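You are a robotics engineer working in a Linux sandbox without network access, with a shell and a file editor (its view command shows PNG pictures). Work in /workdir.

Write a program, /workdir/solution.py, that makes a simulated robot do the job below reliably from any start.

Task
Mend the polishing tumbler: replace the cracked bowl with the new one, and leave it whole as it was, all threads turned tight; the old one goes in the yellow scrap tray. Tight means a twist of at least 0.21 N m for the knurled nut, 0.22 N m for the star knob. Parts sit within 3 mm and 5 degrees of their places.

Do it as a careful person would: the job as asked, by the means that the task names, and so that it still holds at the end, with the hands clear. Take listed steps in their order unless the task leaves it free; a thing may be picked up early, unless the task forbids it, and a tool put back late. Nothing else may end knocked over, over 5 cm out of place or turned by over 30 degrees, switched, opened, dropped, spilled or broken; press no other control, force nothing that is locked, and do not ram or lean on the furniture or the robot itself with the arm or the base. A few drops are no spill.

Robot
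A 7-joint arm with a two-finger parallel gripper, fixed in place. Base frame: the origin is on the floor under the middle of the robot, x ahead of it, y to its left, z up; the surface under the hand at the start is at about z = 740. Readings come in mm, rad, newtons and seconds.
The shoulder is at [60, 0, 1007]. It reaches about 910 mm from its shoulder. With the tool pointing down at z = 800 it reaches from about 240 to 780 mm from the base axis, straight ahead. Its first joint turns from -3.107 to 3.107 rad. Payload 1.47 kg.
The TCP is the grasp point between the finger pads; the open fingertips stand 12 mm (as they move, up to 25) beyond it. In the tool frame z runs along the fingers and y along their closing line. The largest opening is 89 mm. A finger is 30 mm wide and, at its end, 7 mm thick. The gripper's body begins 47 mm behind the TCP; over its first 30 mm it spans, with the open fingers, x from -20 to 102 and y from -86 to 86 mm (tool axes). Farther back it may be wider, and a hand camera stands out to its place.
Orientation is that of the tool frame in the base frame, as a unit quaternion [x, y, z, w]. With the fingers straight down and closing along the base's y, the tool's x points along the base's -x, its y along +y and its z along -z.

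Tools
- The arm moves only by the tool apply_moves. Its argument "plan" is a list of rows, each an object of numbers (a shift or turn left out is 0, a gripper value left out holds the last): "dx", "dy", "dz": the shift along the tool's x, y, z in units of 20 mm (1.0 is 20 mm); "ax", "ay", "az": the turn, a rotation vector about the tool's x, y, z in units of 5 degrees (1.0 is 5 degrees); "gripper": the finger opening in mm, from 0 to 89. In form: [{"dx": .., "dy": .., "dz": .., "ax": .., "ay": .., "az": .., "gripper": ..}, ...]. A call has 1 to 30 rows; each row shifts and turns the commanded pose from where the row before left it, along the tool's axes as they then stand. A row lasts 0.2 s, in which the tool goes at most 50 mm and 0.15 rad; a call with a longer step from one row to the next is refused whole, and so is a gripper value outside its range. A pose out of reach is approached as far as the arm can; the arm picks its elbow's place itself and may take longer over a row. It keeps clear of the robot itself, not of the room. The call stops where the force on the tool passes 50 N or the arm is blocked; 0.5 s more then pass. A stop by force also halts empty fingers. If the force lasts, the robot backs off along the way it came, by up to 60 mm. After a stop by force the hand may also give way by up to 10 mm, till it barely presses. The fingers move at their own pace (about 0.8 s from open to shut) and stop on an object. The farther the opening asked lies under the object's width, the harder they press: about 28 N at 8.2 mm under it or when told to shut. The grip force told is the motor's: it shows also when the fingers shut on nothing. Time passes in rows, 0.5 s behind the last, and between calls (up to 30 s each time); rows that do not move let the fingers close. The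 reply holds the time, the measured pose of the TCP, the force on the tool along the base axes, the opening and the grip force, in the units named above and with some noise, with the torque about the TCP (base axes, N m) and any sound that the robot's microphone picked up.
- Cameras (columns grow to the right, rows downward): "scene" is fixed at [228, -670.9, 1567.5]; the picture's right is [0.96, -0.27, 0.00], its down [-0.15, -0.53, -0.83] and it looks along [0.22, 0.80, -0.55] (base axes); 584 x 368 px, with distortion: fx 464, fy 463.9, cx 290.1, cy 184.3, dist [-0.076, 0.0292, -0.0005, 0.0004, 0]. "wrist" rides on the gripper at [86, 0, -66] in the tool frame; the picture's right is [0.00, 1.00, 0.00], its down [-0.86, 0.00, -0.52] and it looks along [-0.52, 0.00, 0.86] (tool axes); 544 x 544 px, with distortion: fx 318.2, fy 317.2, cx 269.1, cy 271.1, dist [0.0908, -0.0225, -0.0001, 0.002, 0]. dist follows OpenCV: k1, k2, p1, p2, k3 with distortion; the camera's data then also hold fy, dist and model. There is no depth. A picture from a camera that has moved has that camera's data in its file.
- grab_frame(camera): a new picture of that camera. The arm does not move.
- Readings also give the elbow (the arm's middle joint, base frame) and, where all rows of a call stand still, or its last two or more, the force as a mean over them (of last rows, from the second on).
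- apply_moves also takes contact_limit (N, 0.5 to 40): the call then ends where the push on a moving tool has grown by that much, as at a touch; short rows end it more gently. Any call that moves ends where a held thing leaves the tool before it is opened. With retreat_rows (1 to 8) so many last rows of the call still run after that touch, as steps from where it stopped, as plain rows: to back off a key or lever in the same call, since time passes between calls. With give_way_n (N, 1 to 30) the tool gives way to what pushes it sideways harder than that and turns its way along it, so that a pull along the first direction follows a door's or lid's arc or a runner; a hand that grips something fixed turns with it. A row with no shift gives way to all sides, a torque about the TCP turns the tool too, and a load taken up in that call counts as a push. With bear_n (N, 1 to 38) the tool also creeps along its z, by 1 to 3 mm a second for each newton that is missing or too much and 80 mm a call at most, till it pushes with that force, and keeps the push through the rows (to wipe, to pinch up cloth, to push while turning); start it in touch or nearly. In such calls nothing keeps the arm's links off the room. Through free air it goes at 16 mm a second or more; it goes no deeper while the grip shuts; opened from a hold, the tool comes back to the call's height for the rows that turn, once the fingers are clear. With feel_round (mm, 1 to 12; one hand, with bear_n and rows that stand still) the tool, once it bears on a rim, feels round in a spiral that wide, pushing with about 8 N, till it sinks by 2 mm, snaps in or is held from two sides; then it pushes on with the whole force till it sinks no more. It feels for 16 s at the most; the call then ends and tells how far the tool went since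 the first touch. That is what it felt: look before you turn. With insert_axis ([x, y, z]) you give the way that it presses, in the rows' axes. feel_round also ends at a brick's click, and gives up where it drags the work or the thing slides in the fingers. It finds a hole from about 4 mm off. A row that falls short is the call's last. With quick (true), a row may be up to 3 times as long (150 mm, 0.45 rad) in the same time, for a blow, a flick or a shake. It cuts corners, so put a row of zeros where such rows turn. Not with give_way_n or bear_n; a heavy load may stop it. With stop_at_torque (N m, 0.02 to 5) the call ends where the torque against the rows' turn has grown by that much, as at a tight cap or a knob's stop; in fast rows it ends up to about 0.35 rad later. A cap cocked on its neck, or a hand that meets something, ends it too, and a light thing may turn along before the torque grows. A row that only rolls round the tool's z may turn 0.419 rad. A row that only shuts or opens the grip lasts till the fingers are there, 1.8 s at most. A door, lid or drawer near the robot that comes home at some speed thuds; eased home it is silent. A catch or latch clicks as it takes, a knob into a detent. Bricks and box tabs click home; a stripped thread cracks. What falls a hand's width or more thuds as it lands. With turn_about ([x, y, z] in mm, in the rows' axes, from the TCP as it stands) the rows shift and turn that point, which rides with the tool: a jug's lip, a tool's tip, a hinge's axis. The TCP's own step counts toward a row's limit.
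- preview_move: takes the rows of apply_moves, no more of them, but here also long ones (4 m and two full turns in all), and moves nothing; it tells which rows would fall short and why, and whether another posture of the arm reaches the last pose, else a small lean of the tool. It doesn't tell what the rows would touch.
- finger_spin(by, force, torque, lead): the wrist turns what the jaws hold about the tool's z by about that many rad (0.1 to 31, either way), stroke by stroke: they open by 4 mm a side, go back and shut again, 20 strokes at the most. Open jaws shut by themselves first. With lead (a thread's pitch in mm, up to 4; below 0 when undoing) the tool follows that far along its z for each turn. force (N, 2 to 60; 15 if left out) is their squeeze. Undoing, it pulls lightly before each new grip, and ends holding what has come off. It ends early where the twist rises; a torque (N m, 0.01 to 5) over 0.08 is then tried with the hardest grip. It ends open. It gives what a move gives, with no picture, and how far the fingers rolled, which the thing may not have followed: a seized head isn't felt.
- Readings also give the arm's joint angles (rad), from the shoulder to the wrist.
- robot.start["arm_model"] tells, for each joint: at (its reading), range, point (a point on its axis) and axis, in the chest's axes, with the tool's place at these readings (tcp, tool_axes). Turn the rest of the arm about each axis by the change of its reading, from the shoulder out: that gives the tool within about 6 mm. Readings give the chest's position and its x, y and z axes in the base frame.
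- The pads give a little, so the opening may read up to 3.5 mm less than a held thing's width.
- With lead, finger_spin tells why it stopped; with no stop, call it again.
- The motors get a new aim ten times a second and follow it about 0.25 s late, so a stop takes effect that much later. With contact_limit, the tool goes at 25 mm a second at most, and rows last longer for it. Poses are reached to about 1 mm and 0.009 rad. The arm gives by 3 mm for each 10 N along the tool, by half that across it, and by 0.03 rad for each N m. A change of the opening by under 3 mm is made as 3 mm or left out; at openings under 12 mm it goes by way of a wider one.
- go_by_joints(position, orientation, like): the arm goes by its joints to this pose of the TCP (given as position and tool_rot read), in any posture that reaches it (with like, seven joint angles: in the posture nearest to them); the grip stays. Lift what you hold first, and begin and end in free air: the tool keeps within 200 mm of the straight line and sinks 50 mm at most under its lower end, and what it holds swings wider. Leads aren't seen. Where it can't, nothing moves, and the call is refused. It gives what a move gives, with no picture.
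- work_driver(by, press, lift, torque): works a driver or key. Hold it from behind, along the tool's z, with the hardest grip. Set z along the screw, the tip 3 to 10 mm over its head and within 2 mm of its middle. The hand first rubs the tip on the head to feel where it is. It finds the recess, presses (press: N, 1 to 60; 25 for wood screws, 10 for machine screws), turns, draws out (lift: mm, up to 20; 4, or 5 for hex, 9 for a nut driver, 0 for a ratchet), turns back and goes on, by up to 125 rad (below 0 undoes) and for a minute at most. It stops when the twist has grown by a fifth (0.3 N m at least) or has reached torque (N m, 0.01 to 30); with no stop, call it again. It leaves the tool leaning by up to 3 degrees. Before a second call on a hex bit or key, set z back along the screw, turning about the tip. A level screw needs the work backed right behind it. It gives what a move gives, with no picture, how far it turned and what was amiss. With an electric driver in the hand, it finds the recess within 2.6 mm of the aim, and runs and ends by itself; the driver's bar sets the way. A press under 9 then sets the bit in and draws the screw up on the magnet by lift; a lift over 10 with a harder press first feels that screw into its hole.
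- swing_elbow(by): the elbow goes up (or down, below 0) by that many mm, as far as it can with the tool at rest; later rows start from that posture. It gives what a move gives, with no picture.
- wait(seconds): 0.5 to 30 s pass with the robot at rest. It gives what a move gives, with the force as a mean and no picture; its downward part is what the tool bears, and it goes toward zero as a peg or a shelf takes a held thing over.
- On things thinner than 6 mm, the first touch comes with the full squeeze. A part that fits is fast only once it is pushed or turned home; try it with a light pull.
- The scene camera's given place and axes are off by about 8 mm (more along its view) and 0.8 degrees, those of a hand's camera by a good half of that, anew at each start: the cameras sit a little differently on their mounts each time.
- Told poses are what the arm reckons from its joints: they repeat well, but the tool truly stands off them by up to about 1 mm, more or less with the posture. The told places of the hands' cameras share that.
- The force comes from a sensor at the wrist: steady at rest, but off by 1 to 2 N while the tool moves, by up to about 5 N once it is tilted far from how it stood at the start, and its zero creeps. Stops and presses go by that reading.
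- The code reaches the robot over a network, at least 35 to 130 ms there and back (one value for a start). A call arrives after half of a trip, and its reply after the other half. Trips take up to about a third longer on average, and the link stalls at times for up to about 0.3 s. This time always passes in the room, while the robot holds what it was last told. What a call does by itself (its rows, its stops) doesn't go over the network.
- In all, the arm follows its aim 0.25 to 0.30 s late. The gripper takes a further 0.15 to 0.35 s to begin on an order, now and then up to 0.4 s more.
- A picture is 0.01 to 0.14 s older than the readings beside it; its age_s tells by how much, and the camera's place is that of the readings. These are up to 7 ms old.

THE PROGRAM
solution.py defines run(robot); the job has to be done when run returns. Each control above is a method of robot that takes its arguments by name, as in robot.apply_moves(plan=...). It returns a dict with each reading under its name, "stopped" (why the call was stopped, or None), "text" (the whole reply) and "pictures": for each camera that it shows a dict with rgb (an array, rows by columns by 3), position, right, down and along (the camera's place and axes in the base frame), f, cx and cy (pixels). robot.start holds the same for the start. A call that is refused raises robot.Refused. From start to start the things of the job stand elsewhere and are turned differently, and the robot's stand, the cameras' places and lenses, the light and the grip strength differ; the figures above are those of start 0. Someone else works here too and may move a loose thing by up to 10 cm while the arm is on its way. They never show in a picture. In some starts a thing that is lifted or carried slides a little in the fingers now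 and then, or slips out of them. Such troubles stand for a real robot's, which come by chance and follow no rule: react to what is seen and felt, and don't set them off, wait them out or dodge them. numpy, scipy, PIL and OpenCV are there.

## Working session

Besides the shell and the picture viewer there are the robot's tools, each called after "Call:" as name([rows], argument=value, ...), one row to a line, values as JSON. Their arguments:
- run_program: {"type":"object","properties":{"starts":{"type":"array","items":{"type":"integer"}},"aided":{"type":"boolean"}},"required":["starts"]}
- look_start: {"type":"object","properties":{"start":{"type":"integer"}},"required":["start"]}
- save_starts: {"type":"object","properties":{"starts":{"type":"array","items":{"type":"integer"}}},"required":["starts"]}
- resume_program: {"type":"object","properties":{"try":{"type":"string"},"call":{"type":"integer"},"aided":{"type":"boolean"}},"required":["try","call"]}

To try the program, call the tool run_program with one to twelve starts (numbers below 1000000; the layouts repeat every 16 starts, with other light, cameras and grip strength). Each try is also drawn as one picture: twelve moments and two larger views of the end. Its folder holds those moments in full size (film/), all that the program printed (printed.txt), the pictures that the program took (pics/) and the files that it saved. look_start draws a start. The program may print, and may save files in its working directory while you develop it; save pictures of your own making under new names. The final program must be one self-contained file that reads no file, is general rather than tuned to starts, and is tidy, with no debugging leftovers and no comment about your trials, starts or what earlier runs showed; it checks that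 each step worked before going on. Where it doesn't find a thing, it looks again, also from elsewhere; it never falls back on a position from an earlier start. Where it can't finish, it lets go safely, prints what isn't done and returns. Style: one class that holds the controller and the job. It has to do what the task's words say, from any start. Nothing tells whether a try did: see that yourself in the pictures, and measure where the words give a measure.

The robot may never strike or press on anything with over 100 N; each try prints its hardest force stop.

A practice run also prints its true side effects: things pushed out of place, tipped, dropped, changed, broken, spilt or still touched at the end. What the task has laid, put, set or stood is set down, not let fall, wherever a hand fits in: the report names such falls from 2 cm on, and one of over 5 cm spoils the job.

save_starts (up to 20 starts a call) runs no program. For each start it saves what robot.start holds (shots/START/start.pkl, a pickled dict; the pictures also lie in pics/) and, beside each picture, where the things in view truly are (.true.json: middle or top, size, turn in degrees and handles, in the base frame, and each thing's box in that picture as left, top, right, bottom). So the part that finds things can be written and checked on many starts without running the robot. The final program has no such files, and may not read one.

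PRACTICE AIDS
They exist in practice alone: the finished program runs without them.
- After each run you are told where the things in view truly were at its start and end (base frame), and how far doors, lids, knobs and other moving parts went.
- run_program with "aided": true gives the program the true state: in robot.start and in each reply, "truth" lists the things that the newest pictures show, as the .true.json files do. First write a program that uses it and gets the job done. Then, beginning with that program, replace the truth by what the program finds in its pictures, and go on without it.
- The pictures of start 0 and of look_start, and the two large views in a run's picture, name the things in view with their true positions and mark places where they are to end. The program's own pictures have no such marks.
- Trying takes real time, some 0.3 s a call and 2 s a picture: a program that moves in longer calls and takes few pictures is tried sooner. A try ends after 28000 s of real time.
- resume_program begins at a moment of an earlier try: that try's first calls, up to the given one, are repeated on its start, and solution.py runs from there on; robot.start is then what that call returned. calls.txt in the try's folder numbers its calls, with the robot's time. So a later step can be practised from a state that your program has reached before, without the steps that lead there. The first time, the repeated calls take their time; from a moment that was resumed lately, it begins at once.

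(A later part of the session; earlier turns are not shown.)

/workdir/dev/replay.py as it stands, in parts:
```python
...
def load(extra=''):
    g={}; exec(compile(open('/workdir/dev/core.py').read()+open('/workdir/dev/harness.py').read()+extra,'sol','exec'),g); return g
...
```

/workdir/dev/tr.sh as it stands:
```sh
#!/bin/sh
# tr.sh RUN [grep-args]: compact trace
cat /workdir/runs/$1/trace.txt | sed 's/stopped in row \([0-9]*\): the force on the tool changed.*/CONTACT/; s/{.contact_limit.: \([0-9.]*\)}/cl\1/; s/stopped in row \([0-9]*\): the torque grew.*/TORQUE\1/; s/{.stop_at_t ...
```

```bash
cd /workdir/dev; ./tr.sh 027_start38 200 | sed -n '/#436 /,$p' | grep -v "^ feel\|spot (view,\(new\|lid\|old\)" | cut -c1-175 | tail -105
```

```text
 spot (view,nut,[582.38,319.82,740.0],25) -> {foot=[583.14,319.44,740.0] score=0.95} 
 patch (view,nut,[582.38,319.82,740.0],25) -> {foot=[583.3,319.4,740.0] score=0.79 heading=None} 
 search (nut) -> None 
  #449 apply1  t817.8 p[529.5,286.9,1017.4] F[-0.7,0.0,-0.4] Tz-0.01 g39.1 j7 -0.009  
 choose (nut,[583.3,319.4,740.0],(([0.0,0.0,-26.5],0.00),([4.17,0.0,-28. -> {score=-52.06 foot=[583.3,319.4,740.0] point=[590.7,313.68,770.37] room=-6.71 roll=-1.95 tilt=0.73 
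  #450 apply20  t822.7 p[581.9,308.3,997.2] F[-2.1,1.1,-0.4] Tz-0.05 g39.1 j7 -2.059  
  #451 apply4 cl4.0 t829.1 p[590.8,313.9,852.0] F[-2.1,0.9,-0.5] Tz-0.07 g39.1 j7 -2.251  
  #452 pic
 spot (view,nut,[583.3,319.4,740.0],30) -> {foot=[582.31,319.18,740.0] score=0.88} 
  #453 apply1  t830.1 p[590.5,313.9,849.4] F[-2.0,1.1,-0.5] Tz-0.05 g39.1 j7 -2.253  
  #454 go_by0  t830.9 p[589.8,313.1,850.0] F[-1.9,1.2,-0.3] Tz-0.04 g39.1 j7 -2.267  
  #455 apply2 cl4.0 t834.6 p[589.9,313.1,771.4] F[-2.3,0.9,-0.6] Tz-0.08 g39.1 j7 -2.328  
  #456 apply1  t835.8 p[589.8,313.0,771.5] F[-2.5,0.7,-0.3] Tz-0.09 g27.5 j7 -2.328  
  #457 apply1  t836.8 p[590.0,313.4,786.2] F[-2.0,1.2,-1.6] Tz-0.05 g27.5 j7 -2.316  
 choose (nut,arr,(([9.35,0.0,-30.37],0.73)),arr) -> {score=31.27 foot=[306.0,294.0,740.0] point=[296.65,294.06,770.37] room=12.73 roll=0.90 tilt=0.73 offset=[9.35,0.0,-30.37]}
  #458 apply30  t844.2 p[328.3,296.7,846.6] F[0.6,0.6,-1.2] Tz-0.02 g27.5 j7 -0.49  
  #459 apply4  t845.5 p[296.6,294.3,851.6] F[1.4,0.1,-0.8] Tz-0.01 g27.5 j7 -0.52  
  #460 pic
  #461 apply1  t846.4 p[296.2,294.2,841.6] F[1.5,0.2,-1.1] Tz0.0 g27.5 j7 -0.471  
  #462 apply2 cl4.0 t849.2 p[296.6,293.7,786.1] F[1.3,-0.1,-0.9] Tz0.01 g27.5 j7 -0.218  
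  #463 apply1 cl3.0 t850.8 p[297.0,293.2,771.4] F[1.3,-0.2,-0.2] Tz0.02 g27.5 j7 -0.161 CONTACT
  #464 apply2  t852.1 p[296.4,294.0,771.6] F[1.6,-0.4,-0.5] Tz0.04 g39.7 j7 -0.162  
  #465 apply2  t853.1 p[296.3,293.4,816.6] F[1.2,-0.2,-0.5] Tz0.02 g39.7 j7 -0.353  
  #466 apply8  t856.1 p[306.5,294.0,802.0] F[-0.5,-0.4,0.1] Tz0.0 g20.3 j7 -1.723  
  #467 apply1 cl3.0 t858.1 p[306.3,293.5,776.6] F[0.1,-0.2,0.8] Tz0.01 g20.3 j7 -1.676 CONTACT
  #468 apply1  t858.9 p[305.8,293.9,806.9] F[-0.6,-0.1,-0.5] Tz0.01 g20.3 j7 -1.717  
 touch_top (nut,[306.0,294.0,740.0]) -> -5.00 
  #469 apply1  t860.1 p[305.8,294.1,806.8] F[-0.6,-0.2,-0.4] Tz0.0 g39.7 j7 -1.717  
  #470 apply9  t862.6 p[290.3,294.0,807.4] F[1.8,0.4,-0.4] Tz-0.05 g39.7 j7 0.019  
  #471 apply1  t863.4 p[290.4,294.5,797.5] F[2.3,0.1,-0.4] Tz0.0 g39.7 j7 0.045  
  #472 go_by0  t864.1 p[290.5,294.1,797.5] F[2.3,0.2,-0.1] Tz0.0 g39.7 j7 0.045  
  #473 apply1 cl3.0 t865.9 p[291.0,293.9,767.9] F[2.7,0.1,-0.2] Tz0.0 g39.7 j7 0.117  
  #474 apply1  t867.3 p[291.0,293.8,767.9] F[2.6,-0.4,-0.2] Tz0.04 g27.3 j7 0.115  
  #475 apply17  t871.3 p[327.5,292.3,780.1] F[-0.7,0.4,-0.7] Tz0.03 g27.3 j7 -2.054  
  #476 apply1 cl3.5 t872.5 p[331.2,297.4,775.1] F[-1.2,0.2,-0.5] Tz0.0 g27.3 j7 -2.056  the wrist leant on something,up to 42 N | hardest press of base,trunk or arm so far: 42
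  #477 apply2  t873.7 p[331.0,297.5,775.0] F[-1.1,0.4,-0.1] Tz0.01 g39.1 j7 -2.051  the wrist leant on something,up to 42 N | hardest press of base,trunk or arm so far: 42 N
  #478 apply2  t874.7 p[327.2,292.1,810.4] F[-0.7,0.0,-0.3] Tz0.0 g39.1 j7 -2.03  the wrist leant on something,up to 40 N | hardest press of base,trunk or arm so far: 42 N
 topple (nut,0.90,5.50) -> None 
  #479 apply22  t879.7 p[265.5,245.4,1017.4] F[-1.1,0.4,-0.5] Tz-0.04 g39.1 j7 -2.426  hardest press of base,trunk or arm so far: 42 N
  #480 apply1  t881.7 p[265.5,245.3,1017.3] F[-0.9,0.2,-0.6] Tz-0.04 g88.7 j7 -2.426  hardest press of base,trunk or arm so far: 42 N
  #481 pic
 patch (view,nut,[306.0,294.0,740.0],10) -> None 
!! put_on: LookupError('the knurled nut does not lie upright')
  #482 apply1  t883.2 p[265.5,245.3,1017.3] F[-0.9,0.3,-0.6] Tz-0.04 g38.9 j7 -2.426  hardest press of base,trunk or arm so far: 42 N
  #483 apply5  t884.8 p[437.8,331.9,1016.8] F[-1.1,0.6,-0.5] Tz-0.05 g38.9 j7 -2.58  hardest press of base,trunk or arm so far: 42 N
  #484 apply1  t886.4 p[438.3,331.4,1016.8] F[-0.7,0.2,-0.6] Tz-0.02 g88.7 j7 -2.574  hardest press of base,trunk or arm so far: 42 N
  #485 pic
 spot (view,nut,[485.58,372.81,884.0],5) -> None 
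  #486 apply1  t887.3 p[438.3,331.4,1016.7] F[-0.8,0.1,-0.5] Tz-0.03 g88.7 j7 -2.574  hardest press of base,trunk or arm so far: 42 N
  #487 apply1  t888.1 p[438.3,331.4,1016.7] F[-0.6,0.0,-0.5] Tz-0.02 g88.7 j7 -2.574  hardest press of base,trunk or arm so far: 42 N
  #488 pic
 spot (view,nut,[485.58,372.81,830.0],65) -> None 
 patch (view,nut,[485.58,372.81,830.0],65) -> None 
  #489 apply5  t890.0 p[265.3,245.5,1017.1] F[-0.7,0.5,-0.3] Tz-0.04 g88.7 j7 -2.407  hardest press of base,trunk or arm so far: 42 N
  #490 apply1  t890.8 p[265.6,245.8,1017.2] F[-0.6,0.4,-0.3] Tz-0.03 g88.7 j7 -2.409  hardest press of base,trunk or arm so far: 42 N
  #491 pic
 spot (view,nut,[306.0,294.0,740.0],150) -> {foot=[340.11,297.77,740.0] score=0.96} 
 patch (view,nut,[306.0,294.0,740.0],150) -> {foot=[340.09,297.62,740.0] score=0.80 heading=None} 
  #492 apply1  t891.9 p[297.5,251.6,1016.7] F[-1.0,0.3,-0.7] Tz-0.04 g88.7 j7 -2.468  hardest press of base,trunk or arm so far: 42 N
  #493 apply1  t892.7 p[297.2,251.5,1016.8] F[-0.9,0.0,-0.7] Tz-0.03 g88.7 j7 -2.466  hardest press of base,trunk or arm so far: 42 N
  #494 pic
 spot (view,nut,[340.11,297.77,740.0],25) -> {foot=[340.5,297.57,740.0] score=0.96} 
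 patch (view,nut,[340.11,297.77,740.0],25) -> {foot=[340.7,297.49,740.0] score=0.79 heading=None} 
 search (nut) -> None 
  #495 apply1  t894.8 p[297.3,251.4,1016.7] F[-0.9,0.2,-0.7] Tz-0.03 g38.9 j7 -2.461  hardest press of base,trunk or arm so far: 42 N
 choose (nut,[340.7,297.49,740.0],(([0.0,0.0,-26.5],0.00),([4.17,0.0,-28 -> {score=39.37 foot=[340.7,297.49,740.0] point=[340.7,297.49,766.5] room=18.97 roll=-0.60 tilt=0.00 o
  #496 apply13  t898.2 p[340.4,297.8,847.0] F[-0.3,0.0,-0.2] Tz0.0 g38.9 j7 -2.899  hardest press of base,trunk or arm so far: 42 N
  #497 pic
 spot (view,nut,[340.7,297.49,740.0],30) -> {foot=[340.42,297.73,740.0] score=0.89} 
  #498 apply1  t899.1 p[340.5,297.6,844.5] F[-0.2,-0.1,-0.1] Tz0.01 g38.9 j7 -2.896  hardest press of base,trunk or arm so far: 42 N
  #499 go_by0  t899.9 p[340.4,297.5,845.6] F[-0.4,-0.2,0.0] Tz0.01 g38.9 j7 -2.897  hardest press of base,trunk or arm so far: 42 N
  #500 apply2 cl4.0 t903.6 p[340.4,297.5,766.9] F[-0.3,-0.3,-0.3] Tz0.01 g38.9 j7 -2.81  hardest press of base,trunk or arm so far: 42 N
  #501 apply1  t905.0 p[340.4,297.5,767.1] F[-0.3,-0.4,-0.1] Tz0.01 g28.1 j7 -2.808  hardest press of base,trunk or arm so far: 42 N
  #502 apply1  t905.8 p[340.5,297.1,782.8] F[-0.3,0.0,-0.8] Tz0.0 g28.1 j7 -2.826  hardest press of base,trunk or arm so far: 42 N
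 choose (nut,arr,(([0.0,0.0,-26.5],0.00)),arr) -> {score=60.30 foot=[306.0,282.0,740.0] point=[306.0,282.0,766.5] room=9.37 roll=1.20 tilt=0.00 offset=[0.0,0.0,-26.5]} 
  #503 apply22  t911.4 p[305.9,281.8,846.7] F[-0.9,-0.1,-0.6] Tz0.01 g28.1 j7 -1.388  hardest press of base,trunk or arm so far: 42 N
  #504 pic
  #505 apply1  t912.3 p[306.0,281.8,837.1] F[-0.6,0.0,-0.7] Tz0.02 g28.1 j7 -1.372  hardest press of base,trunk or arm so far: 42 N
  #506 apply2 cl4.0 t915.1 p[306.0,281.5,782.2] F[-0.2,0.0,-0.6] Tz0.01 g28.1 j7 -1.269  hardest press of base,trunk or arm so far: 42 N
  #507 apply1 cl3.0 t916.6 p[306.3,282.0,766.9] F[-0.5,-0.5,0.9] Tz0.02 g28.1 j7 -1.237 CONTACT
  #508 apply2  t917.8 p[306.4,282.1,766.9] F[-0.4,0.1,0.2] Tz0.02 g38.9 j7 -1.237  hardest press of base,trunk or arm so far: 42 N
  #509 apply2  t918.8 p[305.9,282.0,812.5] F[-0.7,-0.4,-0.2] Tz0.01 g38.9 j7 -1.312  hardest press of base,trunk or arm so far: 42 N
  #510 apply2  t920.2 p[306.4,281.7,801.8] F[-0.3,0.1,0.0] Tz0.02 g20.9 j7 -1.293  hardest press of base,trunk or arm so far: 42 N
  #511 apply1 cl3.0 t922.0 p[306.3,281.9,781.6] F[-0.5,-0.3,0.9] Tz0.02 g20.9 j7 -1.255 CONTACT
  #512 apply1  t922.8 p[305.4,281.8,806.8] F[-0.4,-0.3,-0.4] Tz0.0 g20.9 j7 -1.293  hardest press of base,trunk or arm so far: 42 N
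 touch_top (nut,[306.0,282.0,740.0]) -> 0.00 
 set_upright (nut) -> None 
  #513 apply1  t924.0 p[305.9,281.9,806.9] F[-0.4,-0.2,-0.3] Tz0.01 g38.9 j7 -1.295  hardest press of base,trunk or arm so far: 42 N
 choose (nut,[306.0,282.0,740.0],(([0.0,0.0,-26.5],0.00)),(-2.10,-1.95,-1. -> {score=40.55 foot=[306.0,282.0,740.0] point=[306.0,282.0,766.5] room=22.66 roll=-0.45 tilt=0.00 o
  #514 apply17  t928.1 p[306.1,281.9,846.4] F[-0.6,-0.2,-0.4] Tz0.01 g38.9 j7 -2.7  hardest press of base,trunk or arm so far: 42 N
  #515 pic
 spot (view,nut,[306.0,282.0,740.0],30) -> {foot=[307.68,281.72,740.0] score=0.88} 
  #516 apply1  t929.1 p[307.4,281.5,845.3] F[-0.7,-0.2,-0.1] Tz0.01 g38.9 j7 -2.702  hardest press of base,trunk or arm so far: 42 N
  #517 go_by0  t929.9 p[307.4,281.5,845.4] F[-0.5,-0.2,-0.1] Tz0.01 g38.9 j7 -2.702  hardest press of base,trunk or arm so far: 42 N
  #518 apply2 cl4.0 t933.6 p[307.2,281.6,767.6] F[-0.7,0.2,-0.1] Tz0.01 g38.9 j7 -2.599  hardest press of base,trunk or arm so far: 42 N
  #519 apply1  t934.8 p[307.6,281.1,767.5] F[-0.7,0.0,0.2] Tz0.01 g27.5 j7 -2.599  hardest press of base,trunk or arm so far: 42 N
  #520 apply1  t935.6 p[308.0,282.3,782.6] F[-0.3,0.0,-0.9] Tz0.01 g27.5 j7 -2.62  hardest press of base,trunk or arm so far: 42 N
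  #521 apply23  t938.0 p[353.6,305.7,908.1] F[-0.4,-0.1,-0.9] Tz0.0 g27.5 j7 -3.06  out of reach,approached as far as the arm can: row 8 (row 8: joint 6,7 at its end (1 is at 
!! put_on: RuntimeError('a move was stopped: the arm fell short')
 choose (nut,arr,(([0.0,0.0,-26.5],0.00)),arr) -> {score=89.62 foot=[630.0,306.0,740.0] point=[630.0,306.0,766.5] room=12.37 roll=-1.20 tilt=0.00 offset=[0.0,0.0,-26.5]} 
  #522 apply18  t939.6 p[354.4,306.1,909.9] F[-0.6,0.2,-1.2] Tz0.01 g27.5 j7 -3.065  out of reach,approached as far as the arm can: row 2 (row 2: joint 6,7 at its end (1 is at
!! lay_aside: RuntimeError('a move was stopped: the arm fell short')
  #523 apply4 cl3.0 t946.2 p[354.1,305.0,767.3] F[-0.7,-0.1,0.2] Tz0.02 g27.5 j7 -3.028 CONTACT
  #524 apply1  t947.4 p[354.1,305.0,767.3] F[-0.5,-0.1,-0.2] Tz0.01 g41.5 j7 -3.028  hardest press of base,trunk or arm so far: 42 N
  #525 apply7 cl8.0 t954.0 p[353.4,305.8,917.8] F[-0.3,0.1,-0.1] Tz0.01 g41.5 j7 -3.061  out of reach,approached as far as the arm can: row 4 (row 4: joint 6,7 at its end (1 i
```

```bash
cd /workdir/dev; cat > /tmp/j.py <<'EOF'
import pickle,sys,numpy as np
from scipy.spatial.transform import Rotation
run,a,b=sys.argv[1:4]
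d=pickle.load(open(f'/workdir/runs/{run}/calls.pkl','rb'))
for n in range(int(a),int(b)+1):
    c=d['calls'][n-1]; r=c[2]
    if isinstance(r,str) or c[0]=='grab_frame': continue
    R=Rotation.from_quat(r['tool_rot']).as_matrix(); p=r['position']
    roll=(np.arctan2(p[1],p[0]-60)-np.arctan2(R[0,1],-R[1,1])+np.pi)%(2*np.pi)-np.pi
    print(n,c[0][:5],np.round(p).tolist(),'roll %.2f tilt %.2f'%(roll,np.arcsin(R[2,0])),np.round(r['joint angles'],2).tolist(),np.round(r['elbow']).tolist())
EOF
python3 /tmp/j.py 027_start38 445 482; python3 - <<'EOF'
import pickle
d=pickle.load(open('/workdir/runs/027_start38/calls.pkl','rb'))
print(d['start']['arm_model'])
EOF
cat kin.py
```

```text
446 apply [530.0, 287.0, 1017.0] roll -0.00 tilt 0.30 [0.72, 0.03, -0.17, 1.96, 0.01, 0.86, -0.01] [111.0, 33.0, 1298.0]
447 apply [529.0, 287.0, 1017.0] roll -0.00 tilt 0.30 [0.72, 0.03, -0.17, 1.96, 0.01, 0.86, -0.01] [111.0, 33.0, 1298.0]
449 apply [530.0, 287.0, 1017.0] roll -0.00 tilt 0.30 [0.72, 0.03, -0.17, 1.96, 0.01, 0.86, -0.01] [111.0, 33.0, 1298.0]
450 apply [582.0, 308.0, 997.0] roll -1.95 tilt 0.73 [0.28, 0.99, -0.0, 0.57, 0.63, 1.99, -2.06] [323.0, 76.0, 1124.0]
451 apply [591.0, 314.0, 852.0] roll -1.95 tilt 0.73 [0.31, 1.03, -0.01, 0.88, 0.59, 1.68, -2.25] [326.0, 84.0, 1112.0]
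453 apply [590.0, 314.0, 849.0] roll -1.95 tilt 0.73 [0.31, 1.04, -0.01, 0.89, 0.59, 1.68, -2.25] [326.0, 84.0, 1111.0]
454 go_by [590.0, 313.0, 850.0] roll -1.95 tilt 0.73 [0.31, 1.02, -0.01, 0.92, 0.59, 1.66, -2.27] [324.0, 84.0, 1117.0]
455 apply [590.0, 313.0, 771.0] roll -1.95 tilt 0.73 [0.31, 1.13, 0.01, 0.94, 0.58, 1.55, -2.33] [334.0, 88.0, 1084.0]
456 apply [590.0, 313.0, 772.0] roll -1.95 tilt 0.73 [0.31, 1.13, 0.01, 0.94, 0.58, 1.55, -2.33] [334.0, 88.0, 1084.0]
457 apply [590.0, 313.0, 786.0] roll -1.95 tilt 0.73 [0.3, 1.11, 0.01, 0.94, 0.57, 1.56, -2.32] [332.0, 87.0, 1091.0]
458 apply [328.0, 297.0, 847.0] roll 0.60 tilt 0.74 [0.94, 0.2, 0.45, 2.64, 1.5, -0.74, -0.49] [103.0, 98.0, 1285.0]
459 apply [297.0, 294.0, 852.0] roll 0.90 tilt 0.73 [1.01, 0.3, 0.51, 2.47, 1.83, -0.92, -0.52] [109.0, 125.0, 1273.0]
461 apply [296.0, 294.0, 842.0] roll 0.90 tilt 0.73 [1.02, 0.34, 0.5, 2.48, 1.79, -0.92, -0.47] [112.0, 132.0, 1268.0]
462 apply [297.0, 294.0, 786.0] roll 0.90 tilt 0.73 [1.07, 0.52, 0.44, 2.51, 1.59, -0.94, -0.22] [130.0, 174.0, 1238.0]
463 apply [297.0, 293.0, 771.0] roll 0.90 tilt 0.73 [1.08, 0.57, 0.42, 2.51, 1.54, -0.95, -0.16] [134.0, 184.0, 1229.0]
464 apply [296.0, 294.0, 772.0] roll 0.90 tilt 0.73 [1.08, 0.57, 0.42, 2.51, 1.55, -0.95, -0.16] [134.0, 185.0, 1228.0]
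465 apply [296.0, 293.0, 817.0] roll 0.90 tilt 0.73 [1.04, 0.41, 0.48, 2.5, 1.7, -0.93, -0.35] [120.0, 151.0, 1256.0]
466 apply [306.0, 294.0, 802.0] roll 0.90 tilt -0.00 [0.28, 0.56, 0.8, 2.0, 2.6, -0.81, -1.72] [228.0, 87.0, 1237.0]
467 apply [306.0, 294.0, 777.0] roll 0.90 tilt 0.00 [0.31, 0.6, 0.76, 2.02, 2.54, -0.76, -1.68] [236.0, 95.0, 1227.0]
468 apply [306.0, 294.0, 807.0] roll 0.90 tilt 0.00 [0.26, 0.55, 0.82, 2.0, 2.59, -0.82, -1.72] [228.0, 84.0, 1238.0]
469 apply [306.0, 294.0, 807.0] roll 0.90 tilt 0.00 [0.26, 0.55, 0.82, 2.0, 2.59, -0.83, -1.72] [228.0, 84.0, 1238.0]
470 apply [290.0, 294.0, 807.0] roll 0.90 tilt 1.05 [1.25, 0.7, 0.36, 2.5, 1.52, -1.28, 0.02] [114.0, 220.0, 1201.0]
471 apply [290.0, 294.0, 798.0] roll 0.90 tilt 1.05 [1.26, 0.73, 0.35, 2.49, 1.5, -1.28, 0.04] [115.0, 227.0, 1192.0]
472 go_by [290.0, 294.0, 798.0] roll 0.90 tilt 1.05 [1.26, 0.73, 0.35, 2.49, 1.5, -1.28, 0.04] [115.0, 227.0, 1192.0]
473 apply [291.0, 294.0, 768.0] roll 0.90 tilt 1.05 [1.28, 0.84, 0.32, 2.46, 1.46, -1.3, 0.12] [118.0, 245.0, 1165.0]
474 apply [291.0, 294.0, 768.0] roll 0.90 tilt 1.05 [1.28, 0.84, 0.32, 2.46, 1.46, -1.3, 0.12] [118.0, 245.0, 1166.0]
475 apply [328.0, 292.0, 780.0] roll 0.90 tilt -0.52 [0.09, 1.09, 0.91, 1.52, 2.73, -1.22, -2.05] [330.0, 66.0, 1115.0]
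476 apply [331.0, 297.0, 775.0] roll 0.90 tilt -0.51 [0.1, 1.1, 0.92, 1.5, 2.72, -1.2, -2.06] [331.0, 68.0, 1111.0]
477 apply [331.0, 298.0, 775.0] roll 0.90 tilt -0.51 [0.1, 1.1, 0.91, 1.5, 2.71, -1.2, -2.05] [330.0, 69.0, 1111.0]
478 apply [327.0, 292.0, 810.0] roll 0.90 tilt -0.52 [0.07, 1.04, 0.95, 1.52, 2.75, -1.26, -2.03] [324.0, 62.0, 1129.0]
479 apply [266.0, 245.0, 1017.0] roll -0.00 tilt 0.30 [-0.95, 0.58, 2.3, 2.21, 2.51, -1.13, -2.43] [168.0, -85.0, 1271.0]
480 apply [266.0, 245.0, 1017.0] roll -0.00 tilt 0.30 [-0.95, 0.58, 2.3, 2.21, 2.51, -1.13, -2.43] [168.0, -84.0, 1271.0]
482 apply [266.0, 245.0, 1017.0] roll -0.00 tilt 0.30 [-0.95, 0.58, 2.3, 2.21, 2.51, -1.13, -2.43] [168.0, -84.0, 1271.0]
{'at': [0.83113, -0.08063, 0.00663, 1.60221, -0.0007, 1.61775, -2.3068], 'range': [[-3.05433, 3.05433], [-2.02458, 2.05949], [-3.05433, 3.05433], [-0.05236, 3.15905], [-3.05433, 3.05433], [-1.65806, 3.10669], [-3.05433, 3.05433]], 'point': [[60.0, 0.0, 0.0], [60.0, 0.0, 0.0], [44.1, -17.4, 292.0], [79.1, 21.5, 296.3], [305.4, 272.9, 390.5], [305.4, 272.9, 390.5], [356.5, 329.5, 293.7]], 'axis': [[0.0, 0.0, 1.0], [-0.7387, 0.674, 0.0], [-0.0543, -0.0595, 0.9968], [-0.7432, 0.6691, -0.0005], [0.6682, 0.7423, 0.0491], [-0.7432, 0.6691, -0.0013], [0.0025, 0.0008, -1.0]], 'slides': [False, False, False, False, False, False, False], 'tcp': [356.8, 329.6, 143.9], 'tool_axes': [[-1.0, -0.003, -0.0025], [-0.003, 1.0, 0.0008], [0.0025, 0.0008, -1.0]]}
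import numpy as np, pickle
from scipy.spatial.transform import Rotation as Rot
from scipy.optimize import least_squares
S=pickle.load(open('/workdir/shots/0/start.pkl','rb')); M=S['arm_model']
def fk(q):
    p=np.array(M['tcp'],float); R=np.array(M['tool_axes'],float).T
    for i in range(6,-1,-1):
        a=np.array(M['axis'][i]); a/=np.linalg.norm(a); c=np.array(M['point'][i])
        Q=Rot.from_rotvec(a*(q[i]-M['at'][i])).as_matrix()
        p=c+Q@(p-c); R=Q@R
    return p+np.array([0,0,1007.0]),R
if __name__=='__main__':
    P=np.array(M['point']); 
    sh=P[1]; el=P[3]; w5=P[5]; w7=P[6]; tcp=np.array(M['tcp'])
    print('upper',np.linalg.norm(el-sh),'fore',np.linalg.norm(w5-el),'w5->tcp',tcp-w5, np.linalg.norm((tcp-w5)[:2]))
    L=np.linalg.norm(el-sh)+np.linalg.norm(w5-el); print(L)
    for tilt in (0,5,10,15,20,30,45):
        t=np.radians(tilt); out=[]
        for z in (750,800,850,900,950,1000,1020,1050,1100):
            # tool points outward by tilt
            dr=76*np.cos(t)+247*np.sin(t); dz=-247*np.cos(t)+76*np.sin(t)
            h=z-dz-1007
            out.append(int(np.sqrt(L**2-h**2)+dr))
        print(tilt,out)
```

```bash
cd /workdir/dev; cat > /tmp/a.py <<'EOF'
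import numpy as np
U=np.hypot(293,52.5); F=np.hypot(342.5,77.5); off=np.arctan2(77.5,342.5)
def j6(d,z,t):
    w=np.array([d-247*np.sin(t)-76*np.cos(t), z+247*np.cos(t)-76*np.sin(t)-1007]); L=np.linalg.norm(w)
    if L>U+F: return np.nan
    a=np.arctan2(w[1],w[0])+np.arccos(np.clip((U*U+L*L-F*F)/(2*U*L),-1,1)); e=U*np.array([np.cos(a),np.sin(a)])
    f=w-e; pitch=np.arctan2(f[0],-f[1])-off
    return pitch-t
print(j6(np.hypot(470,287),1017,.3))
for z in (770,850,1000):
    print('z',z)
    for t in (0,.17,.35,.49,.61,.73,1.05):
        print('%.2f'%t,' '.join('%5.2f'%j6(d,z,t) for d in range(300,851,50)))
import pickle,glob
from scipy.spatial.transform import Rotation
for run in sorted(glob.glob('/workdir/runs/02[0-7]_start*')):
    try: d=pickle.load(open(run+'/calls.pkl','rb'))
    except Exception: continue
    J=np.array([c[2]['joint angles'] for c in d['calls'] if not isinstance(c[2],str) and 'joint angles' in c[2]])[3:]
    print(run[-11:],'min j6 %.2f max|j5| %.2f max|j3| %.2f'%(J[:,5].min(),abs(J[:,4]).max(),abs(J[:,2]).max()),end=' | ')
EOF
python3 /tmp/a.py
```

```text
0.8535956957703876
z 770
0.00  0.39  0.42  0.47  0.53  0.61  0.69  0.79  0.92  1.11   nan   nan   nan
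0.17  0.13  0.16  0.20  0.26  0.33  0.41  0.51  0.62  0.75  0.97   nan   nan
0.35 -0.21 -0.17 -0.12 -0.05  0.03  0.11  0.20  0.30  0.42  0.57  0.85   nan
0.49 -0.55 -0.47 -0.39 -0.31 -0.23 -0.14 -0.05  0.06  0.17  0.30  0.49   nan
0.61 -0.90 -0.76 -0.65 -0.55 -0.45 -0.35 -0.26 -0.15 -0.04  0.09  0.26   nan
0.73 -1.27 -1.07 -0.92 -0.79 -0.68 -0.57 -0.47 -0.36 -0.24 -0.11  0.04  0.28
1.05 -2.02 -1.78 -1.58 -1.41 -1.26 -1.12 -1.00 -0.87 -0.74 -0.61 -0.45 -0.25
z 850
0.00  0.74  0.72  0.72  0.76  0.81  0.87  0.96  1.08  1.27   nan   nan   nan
0.17  0.55  0.50  0.49  0.51  0.55  0.61  0.68  0.78  0.90  1.12   nan   nan
0.35  0.33  0.24  0.21  0.22  0.26  0.31  0.38  0.46  0.57  0.71  0.98   nan
0.49  0.12 -0.00 -0.03 -0.02  0.02  0.07  0.14  0.22  0.32  0.44  0.61   nan
0.61 -0.10 -0.24 -0.26 -0.24 -0.20 -0.14 -0.07  0.01  0.11  0.22  0.37  0.66
0.73 -0.44 -0.53 -0.52 -0.48 -0.42 -0.36 -0.28 -0.19 -0.10  0.01  0.15  0.35
1.05 -1.75 -1.48 -1.31 -1.17 -1.05 -0.95 -0.84 -0.74 -0.63 -0.51 -0.37 -0.20
z 1000
0.00  1.26  1.21  1.19  1.19  1.21  1.26  1.34  1.48   nan   nan   nan   nan
0.17  1.11  1.03  0.98  0.97  0.97  1.00  1.06  1.14  1.29   nan   nan   nan
0.35  0.96  0.84  0.76  0.72  0.71  0.73  0.77  0.83  0.92  1.08   nan   nan
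0.49  0.83  0.68  0.58  0.52  0.50  0.51  0.54  0.59  0.66  0.78  0.99   nan
0.61  0.73  0.54  0.41  0.34  0.31  0.31  0.34  0.38  0.45  0.55  0.69   nan
0.73  0.64  0.38  0.23  0.15  0.11  0.11  0.13  0.18  0.24  0.33  0.45  0.68
1.05  0.48 -0.15 -0.38 -0.46 -0.48 -0.47 -0.43 -0.38 -0.31 -0.23 -0.12  0.02
020_start32 min j6 0.37 max|j5| 0.66 max|j3| 1.04 | 020_start33 min j6 0.39 max|j5| 0.60 max|j3| 0.81 | 020_start34 min j6 0.25 max|j5| 0.43 max|j3| 0.67 | 020_start35 min j6 0.43 max|j5| 0.54 max|j3| 0.69 | 020_start36 min j6 0.83 max|j5| 0.42 max|j3| 0.72 | 020_start37 min j6 0.28 max|j5| 0.61 max|j3| 0.82 | 020_start38 min j6 0.24 max|j5| 0.97 max|j3| 2.40 | 020_start39 min j6 1.20 max|j5| 0.14 max|j3| 0.46 | 020_start40 min j6 0.44 max|j5| 0.51 max|j3| 0.59 | 020_start41 min j6 0.26 max|j5| 0.75 max|j3| 0.98 | 020_start42 min j6 0.49 max|j5| 0.48 max|j3| 0.67 | 020_start43 min j6 0.48 max|j5| 0.77 max|j3| 1.60 | Traceback (most recent call last):
  File "/tmp/a.py", line 20, in <module>
    print(run[-11:],'min j6 %.2f max|j5| %.2f max|j3| %.2f'%(J[:,5].min(),abs(J[:,4]).max(),abs(J[:,2]).max()),end=' | ')
                                                             ~~~~~~~~~~^^
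    return umr_minimum(a, axis, None, out, keepdims, initial, where)
ValueError: zero-size array to reduction operation minimum which has no identity
```

```bash
cd /workdir/dev; cat > /tmp/a.py <<'EOF'
import pickle,glob,numpy as np
for run in sorted(glob.glob('/workdir/runs/02[0-7]_start*')):
    try: d=pickle.load(open(run+'/calls.pkl','rb'))
    except Exception: continue
    R=[(n,c[2]) for n,c in enumerate(d['calls'],1) if not isinstance(c[2],str) and 'joint angles' in c[2]][3:]
    if not R: continue
    J=np.array([r['joint angles'] for n,r in R]); P=np.array([r['position'] for n,r in R]); E=np.array([r['elbow'] for n,r in R])
    b=np.arctan2(P[:,1],P[:,0]-60); side=-(E[:,0]-60)*np.sin(b)+E[:,1]*np.cos(b)
    print(run[-11:],'min j6 %.2f |j5| %.2f |j3| %.2f (#%d) |j1| %.2f |j7| %.2f side %.0f..%.0f zE %.0f'%(J[:,5].min(),abs(J[:,4]).max(),abs(J[:,2]).max(),R[abs(J[:,2]).argmax()][0],abs(J[:,0]).max(),abs(J[:,6]).max(),side.min(),side.max(),E[:,2].min()))
EOF
python3 /tmp/a.py
```

```text
020_start32 min j6 0.37 |j5| 0.66 |j3| 1.04 (#234) |j1| 1.16 |j7| 2.28 side -96..121 zE 1076
020_start33 min j6 0.39 |j5| 0.60 |j3| 0.81 (#219) |j1| 1.10 |j7| 2.22 side -76..64 zE 1115
020_start34 min j6 0.25 |j5| 0.43 |j3| 0.67 (#20) |j1| 1.31 |j7| 2.18 side -39..61 zE 1101
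020_start35 min j6 0.43 |j5| 0.54 |j3| 0.69 (#322) |j1| 1.12 |j7| 2.23 side -64..53 zE 1114
020_start36 min j6 0.83 |j5| 0.42 |j3| 0.72 (#20) |j1| 1.27 |j7| 2.25 side -114..42 zE 1091
020_start37 min j6 0.28 |j5| 0.61 |j3| 0.82 (#218) |j1| 1.14 |j7| 2.23 side -83..33 zE 1061
020_start38 min j6 0.24 |j5| 0.97 |j3| 2.40 (#166) |j1| 2.01 |j7| 2.44 side -177..118 zE 1115
020_start39 min j6 1.20 |j5| 0.14 |j3| 0.46 (#23) |j1| 1.26 |j7| 2.21 side -25..30 zE 1273
020_start40 min j6 0.44 |j5| 0.51 |j3| 0.59 (#286) |j1| 1.07 |j7| 2.32 side -58..17 zE 1129
020_start41 min j6 0.26 |j5| 0.75 |j3| 0.98 (#217) |j1| 1.28 |j7| 2.26 side -99..71 zE 1103
020_start42 min j6 0.49 |j5| 0.48 |j3| 0.67 (#251) |j1| 1.31 |j7| 2.20 side -66..56 zE 1081
020_start43 min j6 0.48 |j5| 0.77 |j3| 1.60 (#209) |j1| 1.36 |j7| 2.45 side -133..36 zE 1055
022_start43 min j6 1.23 |j5| 0.65 |j3| 1.02 (#4) |j1| 0.29 |j7| 0.39 side -115..-115 zE 1206
023_start43 min j6 1.21 |j5| 0.65 |j3| 1.02 (#5) |j1| 0.30 |j7| 0.39 side -115..-113 zE 1206
024_start35 min j6 0.52 |j5| 0.26 |j3| 0.53 (#114) |j1| 1.14 |j7| 2.21 side -30..38 zE 1094
024_start36 min j6 0.56 |j5| 0.36 |j3| 0.72 (#20) |j1| 1.28 |j7| 2.25 side -38..43 zE 1087
024_start39 min j6 0.62 |j5| 0.75 |j3| 2.26 (#479) |j1| 3.03 |j7| 2.38 side -104..129 zE 1100
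024_start40 min j6 0.52 |j5| 0.37 |j3| 0.53 (#292) |j1| 1.17 |j7| 2.22 side -43..52 zE 1084
025_start48 min j6 0.82 |j5| 0.60 |j3| 0.78 (#22) |j1| 1.28 |j7| 2.24 side -57..58 zE 1109
025_start49 min j6 0.38 |j5| 0.58 |j3| 0.81 (#196) |j1| 1.01 |j7| 2.19 side -63..88 zE 1068
025_start50 min j6 0.16 |j5| 0.74 |j3| 1.06 (#237) |j1| 1.18 |j7| 2.14 side -85..74 zE 1048
025_start51 min j6 0.43 |j5| 1.59 |j3| 2.65 (#210) |j1| 2.03 |j7| 2.58 side -183..187 zE 1113
025_start52 min j6 0.48 |j5| 0.21 |j3| 0.56 (#23) |j1| 1.14 |j7| 2.23 side -84..42 zE 1045
025_start53 min j6 0.88 |j5| 0.36 |j3| 0.51 (#20) |j1| 1.21 |j7| 2.16 side -29..40 zE 1142
025_start54 min j6 0.20 |j5| 0.89 |j3| 1.49 (#330) |j1| 1.20 |j7| 2.37 side -100..92 zE 1072
025_start55 min j6 -0.15 |j5| 0.76 |j3| 2.47 (#360) |j1| 1.99 |j7| 2.52 side -120..147 zE 1041
025_start56 min j6 0.45 |j5| 1.29 |j3| 1.05 (#223) |j1| 1.08 |j7| 2.68 side -86..139 zE 1100
025_start57 min j6 0.83 |j5| 0.32 |j3| 0.59 (#20) |j1| 1.14 |j7| 2.18 side -25..52 zE 1226
025_start60 min j6 0.43 |j5| 0.44 |j3| 0.47 (#140) |j1| 1.13 |j7| 2.42 side -35..25 zE 1112
025_start63 min j6 -0.02 |j5| 0.44 |j3| 0.68 (#278) |j1| 1.06 |j7| 2.27 side -51..61 zE 1157
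026_start32 min j6 0.61 |j5| 0.21 |j3| 0.61 (#20) |j1| 1.16 |j7| 2.23 side -58..64 zE 1066
026_start33 min j6 0.47 |j5| 0.52 |j3| 0.77 (#23) |j1| 1.35 |j7| 2.22 side -53..91 zE 1082
026_start35 min j6 0.58 |j5| 0.87 |j3| 2.69 (#296) |j1| 1.80 |j7| 2.38 side -142..141 zE 1126
026_start38 min j6 0.83 |j5| 1.38 |j3| 2.00 (#212) |j1| 3.06 |j7| 2.21 side -282..64 zE 1102
027_start32 min j6 0.36 |j5| 1.02 |j3| 0.64 (#124) |j1| 1.16 |j7| 2.23 side -55..59 zE 1048
027_start33 min j6 0.47 |j5| 0.52 |j3| 0.74 (#22) |j1| 1.10 |j7| 2.21 side -39..60 zE 1061
027_start34 min j6 0.16 |j5| 0.66 |j3| 1.38 (#209) |j1| 1.30 |j7| 2.45 side -145..55 zE 1057
027_start35 min j6 0.43 |j5| 0.49 |j3| 0.67 (#146) |j1| 1.12 |j7| 2.20 side -25..61 zE 1151
027_start36 min j6 0.08 |j5| 0.77 |j3| 0.87 (#85) |j1| 1.40 |j7| 2.27 side -68..65 zE 1075
027_start37 min j6 -0.37 |j5| 1.44 |j3| 2.50 (#269) |j1| 1.81 |j7| 2.42 side -80..78 zE 1079
027_start38 min j6 -1.66 |j5| 2.75 |j3| 2.30 (#489) |j1| 1.28 |j7| 3.06 side -185..106 zE 1064
027_start39 min j6 0.34 |j5| 0.63 |j3| 1.12 (#558) |j1| 1.26 |j7| 2.55 side -96..61 zE 1098
```

```bash
cd /workdir/dev; python3 /tmp/j.py 025_start51 165 260 | awk '{k=$3$4$5$7; if(k!=last) print; last=k}' | cut -c1-150 | awk 'NR%2==1' | head -44; python3 /tmp/j.py 026_start38 195 215 | cut -c1-150 | tail -12
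```

```text
165 go_by [276.0, 581.0, 895.0] roll 0.00 tilt 0.00 [0.79, 0.65, 0.57, 1.45, -0.36, 1.15, 0.21] [188.0, 171.0, 1214.0]
168 apply [276.0, 582.0, 832.0] roll -0.00 tilt 0.00 [0.81, 0.72, 0.54, 1.51, -0.4, 1.02, 0.23] [198.0, 183.0, 1197.0]
171 apply [321.0, 310.0, 1030.0] roll -1.57 tilt -0.00 [0.34, -0.28, 0.47, 2.12, 0.13, 1.28, -1.68] [19.0, 11.0, 1302.0]
174 apply [322.0, 310.0, 904.0] roll -1.57 tilt -0.00 [0.35, -0.14, 0.51, 2.37, 0.09, 0.91, -1.64] [55.0, 25.0, 1304.0]
176 apply [321.0, 310.0, 901.0] roll -1.57 tilt -0.00 [0.36, -0.15, 0.51, 2.38, 0.09, 0.89, -1.64] [53.0, 25.0, 1304.0]
178 apply [321.0, 310.0, 996.0] roll -1.57 tilt -0.00 [0.36, -0.26, 0.46, 2.2, 0.13, 1.18, -1.68] [22.0, 11.0, 1302.0]
181 apply [340.0, 206.0, 858.0] roll 1.94 tilt -0.00 [-0.27, -0.37, 0.92, 2.62, 0.42, 0.8, 1.63] [-3.0, 60.0, 1292.0]
184 apply [340.0, 207.0, 780.0] roll 1.94 tilt -0.00 [-0.48, -0.0, 1.12, 2.69, 0.02, 0.46, 1.93] [102.0, 32.0, 1300.0]
186 apply [351.0, 266.0, 946.0] roll 1.23 tilt 0.00 [-0.13, -0.34, 0.81, 2.34, 0.27, 1.06, 1.01] [2.0, 45.0, 1295.0]
188 apply [328.0, 314.0, 1017.0] roll -0.01 tilt 0.30 [0.23, -0.52, 0.55, 2.4, 0.38, 0.92, -0.31] [-51.0, 2.0, 1283.0]
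191 apply [305.0, 222.0, 1017.0] roll -0.01 tilt 0.30 [0.26, -0.83, 0.38, 2.62, 0.39, 1.04, -0.34] [-123.0, -27.0, 1240.0]
195 apply [317.0, 206.0, 1017.0] roll -0.01 tilt 0.30 [0.22, -0.83, 0.36, 2.62, 0.37, 1.04, -0.32] [-123.0, -21.0, 1241.0]
199 apply [365.0, 238.0, 851.0] roll -0.90 tilt 0.73 [0.81, -0.16, -0.39, 2.7, 1.23, 0.64, -2.19] [76.0, -13.0, 1304.0]
202 go_by [365.0, 238.0, 849.0] roll -0.90 tilt 0.73 [0.81, -0.15, -0.39, 2.7, 1.24, 0.64, -2.2] [77.0, -11.0, 1304.0]
205 apply [366.0, 238.0, 786.0] roll -0.90 tilt 0.73 [0.81, 0.1, -0.38, 2.64, 1.53, 0.69, -2.51] [128.0, 42.0, 1294.0]
207 apply [432.0, 538.0, 851.0] roll 1.50 tilt 0.73 [-1.64, -0.91, 2.64, 1.26, -0.36, 1.16, 1.86] [102.0, 258.0, 1150.0]
210 apply [431.0, 538.0, 786.0] roll 1.50 tilt 0.73 [-1.65, -1.02, 2.65, 1.27, -0.35, 1.07, 1.92] [105.0, 271.0, 1122.0]
213 apply [432.0, 537.0, 815.0] roll 1.50 tilt 0.73 [-1.62, -0.98, 2.61, 1.28, -0.32, 1.1, 1.87] [99.0, 266.0, 1134.0]
215 apply [437.0, 534.0, 997.0] roll -0.68 tilt 0.11 [-1.89, -0.65, 2.62, 1.14, 0.4, 1.36, -0.88] [151.0, 194.0, 1213.0]
218 apply [439.0, 534.0, 846.0] roll -1.05 tilt -0.00 [-1.84, -0.83, 2.61, 1.28, 0.43, 1.14, -1.27] [151.0, 231.0, 1171.0]
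220 apply [439.0, 533.0, 767.0] roll -1.05 tilt -0.00 [-1.82, -0.96, 2.59, 1.32, 0.53, 1.02, -1.32] [151.0, 251.0, 1139.0]
222 apply [439.0, 534.0, 782.0] roll -1.05 tilt -0.00 [-1.81, -0.94, 2.57, 1.31, 0.52, 1.04, -1.32] [150.0, 248.0, 1145.0]
225 apply [367.0, 364.0, 981.0] roll -0.00 tilt -0.00 [-1.2, -0.03, 2.05, 1.98, 0.03, 1.15, -0.03] [91.0, 49.0, 1299.0]
228 apply [367.0, 364.0, 901.0] roll -0.00 tilt -0.00 [-1.24, -0.21, 2.06, 2.12, 0.22, 0.94, -0.17] [76.0, 95.0, 1289.0]
231 apply [339.0, 111.0, 859.0] roll -1.05 tilt -0.01 [-1.75, 0.75, 2.11, 2.73, -0.76, 1.02, -0.46] [72.0, -184.0, 1240.0]
235 apply [340.0, 112.0, 779.0] roll -1.05 tilt -0.00 [-1.51, 0.53, 1.72, 2.78, -0.92, 0.68, -0.39] [121.0, -138.0, 1264.0]
238 apply [369.0, 364.0, 1013.0] roll 0.00 tilt -0.00 [-1.13, -0.01, 2.0, 1.9, 0.01, 1.24, -0.0] [93.0, 42.0, 1300.0]
241 go_by [369.0, 364.0, 980.0] roll -0.00 tilt 0.00 [-1.13, -0.04, 1.98, 1.98, 0.05, 1.14, -0.04] [89.0, 51.0, 1299.0]
244 apply [369.0, 365.0, 997.0] roll 0.00 tilt 0.00 [-1.03, -0.03, 1.89, 1.94, 0.03, 1.19, -0.02] [90.0, 47.0, 1299.0]
248 apply [607.0, 331.0, 846.0] roll 0.00 tilt 0.00 [-2.01, -0.92, 2.24, 1.36, 0.73, 1.21, -0.37] [204.0, 211.0, 1160.0]
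250 apply [608.0, 331.0, 767.0] roll 0.00 tilt 0.00 [-2.03, -1.03, 2.29, 1.39, 0.81, 1.08, -0.42] [214.0, 225.0, 1127.0]
255 apply [328.0, 316.0, 1017.0] roll 0.00 tilt 0.30 [-0.16, -0.7, 0.84, 2.37, 0.67, 1.05, -0.52] [-94.0, 64.0, 1254.0]
260 apply [630.0, 259.0, 1016.0] roll -0.00 tilt 0.30 [-1.83, -0.52, 2.02, 1.61, 0.58, 1.03, -0.35] [149.0, 147.0, 1250.0]
199 apply [408.0, 516.0, 1018.0] roll -0.00 tilt 0.30 [1.7, 0.39, -0.87, 1.64, 0.37, 0.97, -0.23] [81.0, 146.0, 1266.0]
200 apply [279.0, 435.0, 1231.0] roll 0.01 tilt 0.46 [2.01, -0.35, -0.69, 1.7, -0.32, 1.27, 0.23] [116.0, -42.0, 1296.0]
202 apply [427.0, 320.0, 1232.0] roll -0.00 tilt 0.45 [1.84, -0.42, -0.81, 1.68, -0.44, 1.31, 0.3] [119.0, -73.0, 1289.0]
204 apply [521.0, 159.0, 1232.0] roll -0.00 tilt 0.46 [1.62, -0.51, -0.89, 1.67, -0.56, 1.36, 0.38] [107.0, -111.0, 1279.0]
206 apply [358.0, 51.0, 1017.0] roll -0.01 tilt 0.31 [1.12, -1.17, -0.62, 2.63, -0.76, 1.36, 0.67] [-23.0, -241.0, 1160.0]
207 apply [359.0, 51.0, 1018.0] roll -0.01 tilt 0.30 [1.12, -1.17, -0.62, 2.63, -0.76, 1.36, 0.67] [-22.0, -241.0, 1161.0]
209 apply [359.0, 51.0, 1018.0] roll -0.01 tilt 0.30 [1.12, -1.17, -0.62, 2.63, -0.76, 1.36, 0.67] [-22.0, -241.0, 1161.0]
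210 apply [359.0, 52.0, 1047.0] roll -0.01 tilt 0.31 [1.13, -1.14, -0.57, 2.55, -0.7, 1.41, 0.65] [-20.0, -236.0, 1169.0]
211 apply [359.0, 52.0, 1047.0] roll -0.01 tilt 0.30 [1.13, -1.14, -0.57, 2.55, -0.7, 1.41, 0.65] [-20.0, -236.0, 1169.0]
212 apply [488.0, 372.0, 997.0] roll 0.00 tilt 0.00 [3.0, -0.57, -2.0, 1.52, -0.52, 1.38, 0.34] [242.0, 23.0, 1241.0]
214 apply [489.0, 372.0, 989.0] roll 0.01 tilt 0.00 [3.0, -0.58, -2.0, 1.54, -0.53, 1.36, 0.34] [244.0, 22.0, 1240.0]
215 go_by [487.0, 372.0, 989.0] roll -0.00 tilt 0.00 [2.98, -0.6, -1.96, 1.55, -0.56, 1.37, 0.35] [246.0, 19.0, 1238.0]
```

```bash
cd /workdir/dev; cat > /tmp/a.py <<'EOF'
import pickle,glob,numpy as np
from scipy.spatial.transform import Rotation
for run in sorted(glob.glob('/workdir/runs/0[12]*_start*')):
    try: d=pickle.load(open(run+'/calls.pkl','rb'))
    except Exception: continue
    R=[(n,c[2]) for n,c in enumerate(d['calls'],1) if not isinstance(c[2],str) and 'joint angles' in c[2] and c[0]!='grab_frame']
    T=[np.arcsin(Rotation.from_quat(r['tool_rot']).as_matrix()[2,0]) for n,r in R]
    for i in range(1,len(R)):
        if T[i]<-0.4 and T[i-1]>0.9:
            r=R[i][1]; M=Rotation.from_quat(r['tool_rot']).as_matrix(); p=r['position']
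            roll=(np.arctan2(p[1],p[0]-60)-np.arctan2(M[0,1],-M[1,1])+np.pi)%(2*np.pi)-np.pi
            print(run[-11:],R[i][0],'d %.0f roll %.2f'%(np.hypot(p[0]-60,p[1]),roll),np.round(R[i-1][1]['joint angles'],1)[[2,4,5,6]],np.round(r['joint angles'],1)[[2,4,5,6]])
EOF
python3 /tmp/a.py
```

```text
/016_start0 141 d 372 roll -1.80 [ 0.1  0.7  1.3 -2.7] [ 0.2 -0.9  0.7 -0.8]
/016_start0 162 d 376 roll -1.80 [-0.   0.8  1.4 -2.8] [ 0.  -0.9  0.7 -0.8]
/016_start0 183 d 373 roll -1.80 [-0.2  0.8  1.4 -2.8] [-0.1 -0.9  0.7 -0.8]
/016_start0 204 d 377 roll -1.80 [-0.2  0.9  1.5 -2.8] [-0.2 -0.9  0.7 -0.8]
/016_start0 244 d 402 roll -1.80 [ 0.2  0.7  1.3 -2.7] [ 0.1 -0.9  0.7 -0.8]
/016_start0 265 d 405 roll -1.80 [ 0.1  0.7  1.4 -2.7] [ 0.  -0.9  0.7 -0.9]
/016_start0 286 d 403 roll -1.80 [ 0.   0.8  1.4 -2.7] [-0.1 -0.9  0.7 -0.9]
/016_start0 307 d 405 roll -1.80 [-0.1  0.8  1.4 -2.7] [-0.2 -0.9  0.7 -0.9]
/018_start0 315 d 679 roll 1.50 [-0.4 -0.6  1.4  2.1] [0.3 0.3 1.2 1.2]
/018_start0 325 d 679 roll 1.50 [-0.4 -0.7  1.4  2.1] [0.3 0.2 1.2 1.3]
/018_start0 363 d 680 roll 1.49 [-0.4 -0.7  1.4  2.1] [0.3 0.2 1.2 1.3]
/018_start0 498 d 562 roll -0.01 [-0.4 -0.1 -1.2  0.4] [ 0.4 -0.3  1.7  0.1]
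/018_start5 319 d 519 roll -1.50 [ 0.7  0.5  1.  -2.3] [ 0.2 -0.7  1.  -0.8]
/018_start5 329 d 518 roll -1.50 [ 0.6  0.6  1.  -2.3] [ 0.1 -0.7  1.  -0.9]
/019_start0 130 d 400 roll -1.50 [ 0.4  0.8  1.1 -2.6] [ 0.4 -0.8  0.9 -0.7]
/019_start0 140 d 401 roll -1.50 [ 0.2  0.9  1.1 -2.7] [ 0.2 -0.8  0.9 -0.7]
/019_start0 177 d 400 roll -1.50 [-0.1  1.   1.3 -2.8] [-0.1 -0.7  0.8 -0.8]
/019_start0 195 d 401 roll -1.49 [-0.4  1.1  1.4 -2.8] [-0.5 -0.5  0.8 -0.8]
/019_start0 243 d 398 roll 1.20 [-0.3 -1.2  1.   2.8] [-0.3  0.6  1.   0.5]
/019_start6 131 d 656 roll -1.20 [ 1.   0.1  0.7 -1.8] [ 0.2 -0.6  1.5 -0.9]
027_start38 475 d 396 roll 0.90 [ 0.3  1.5 -1.3  0.1] [ 0.9  2.7 -1.2 -2.1]
```

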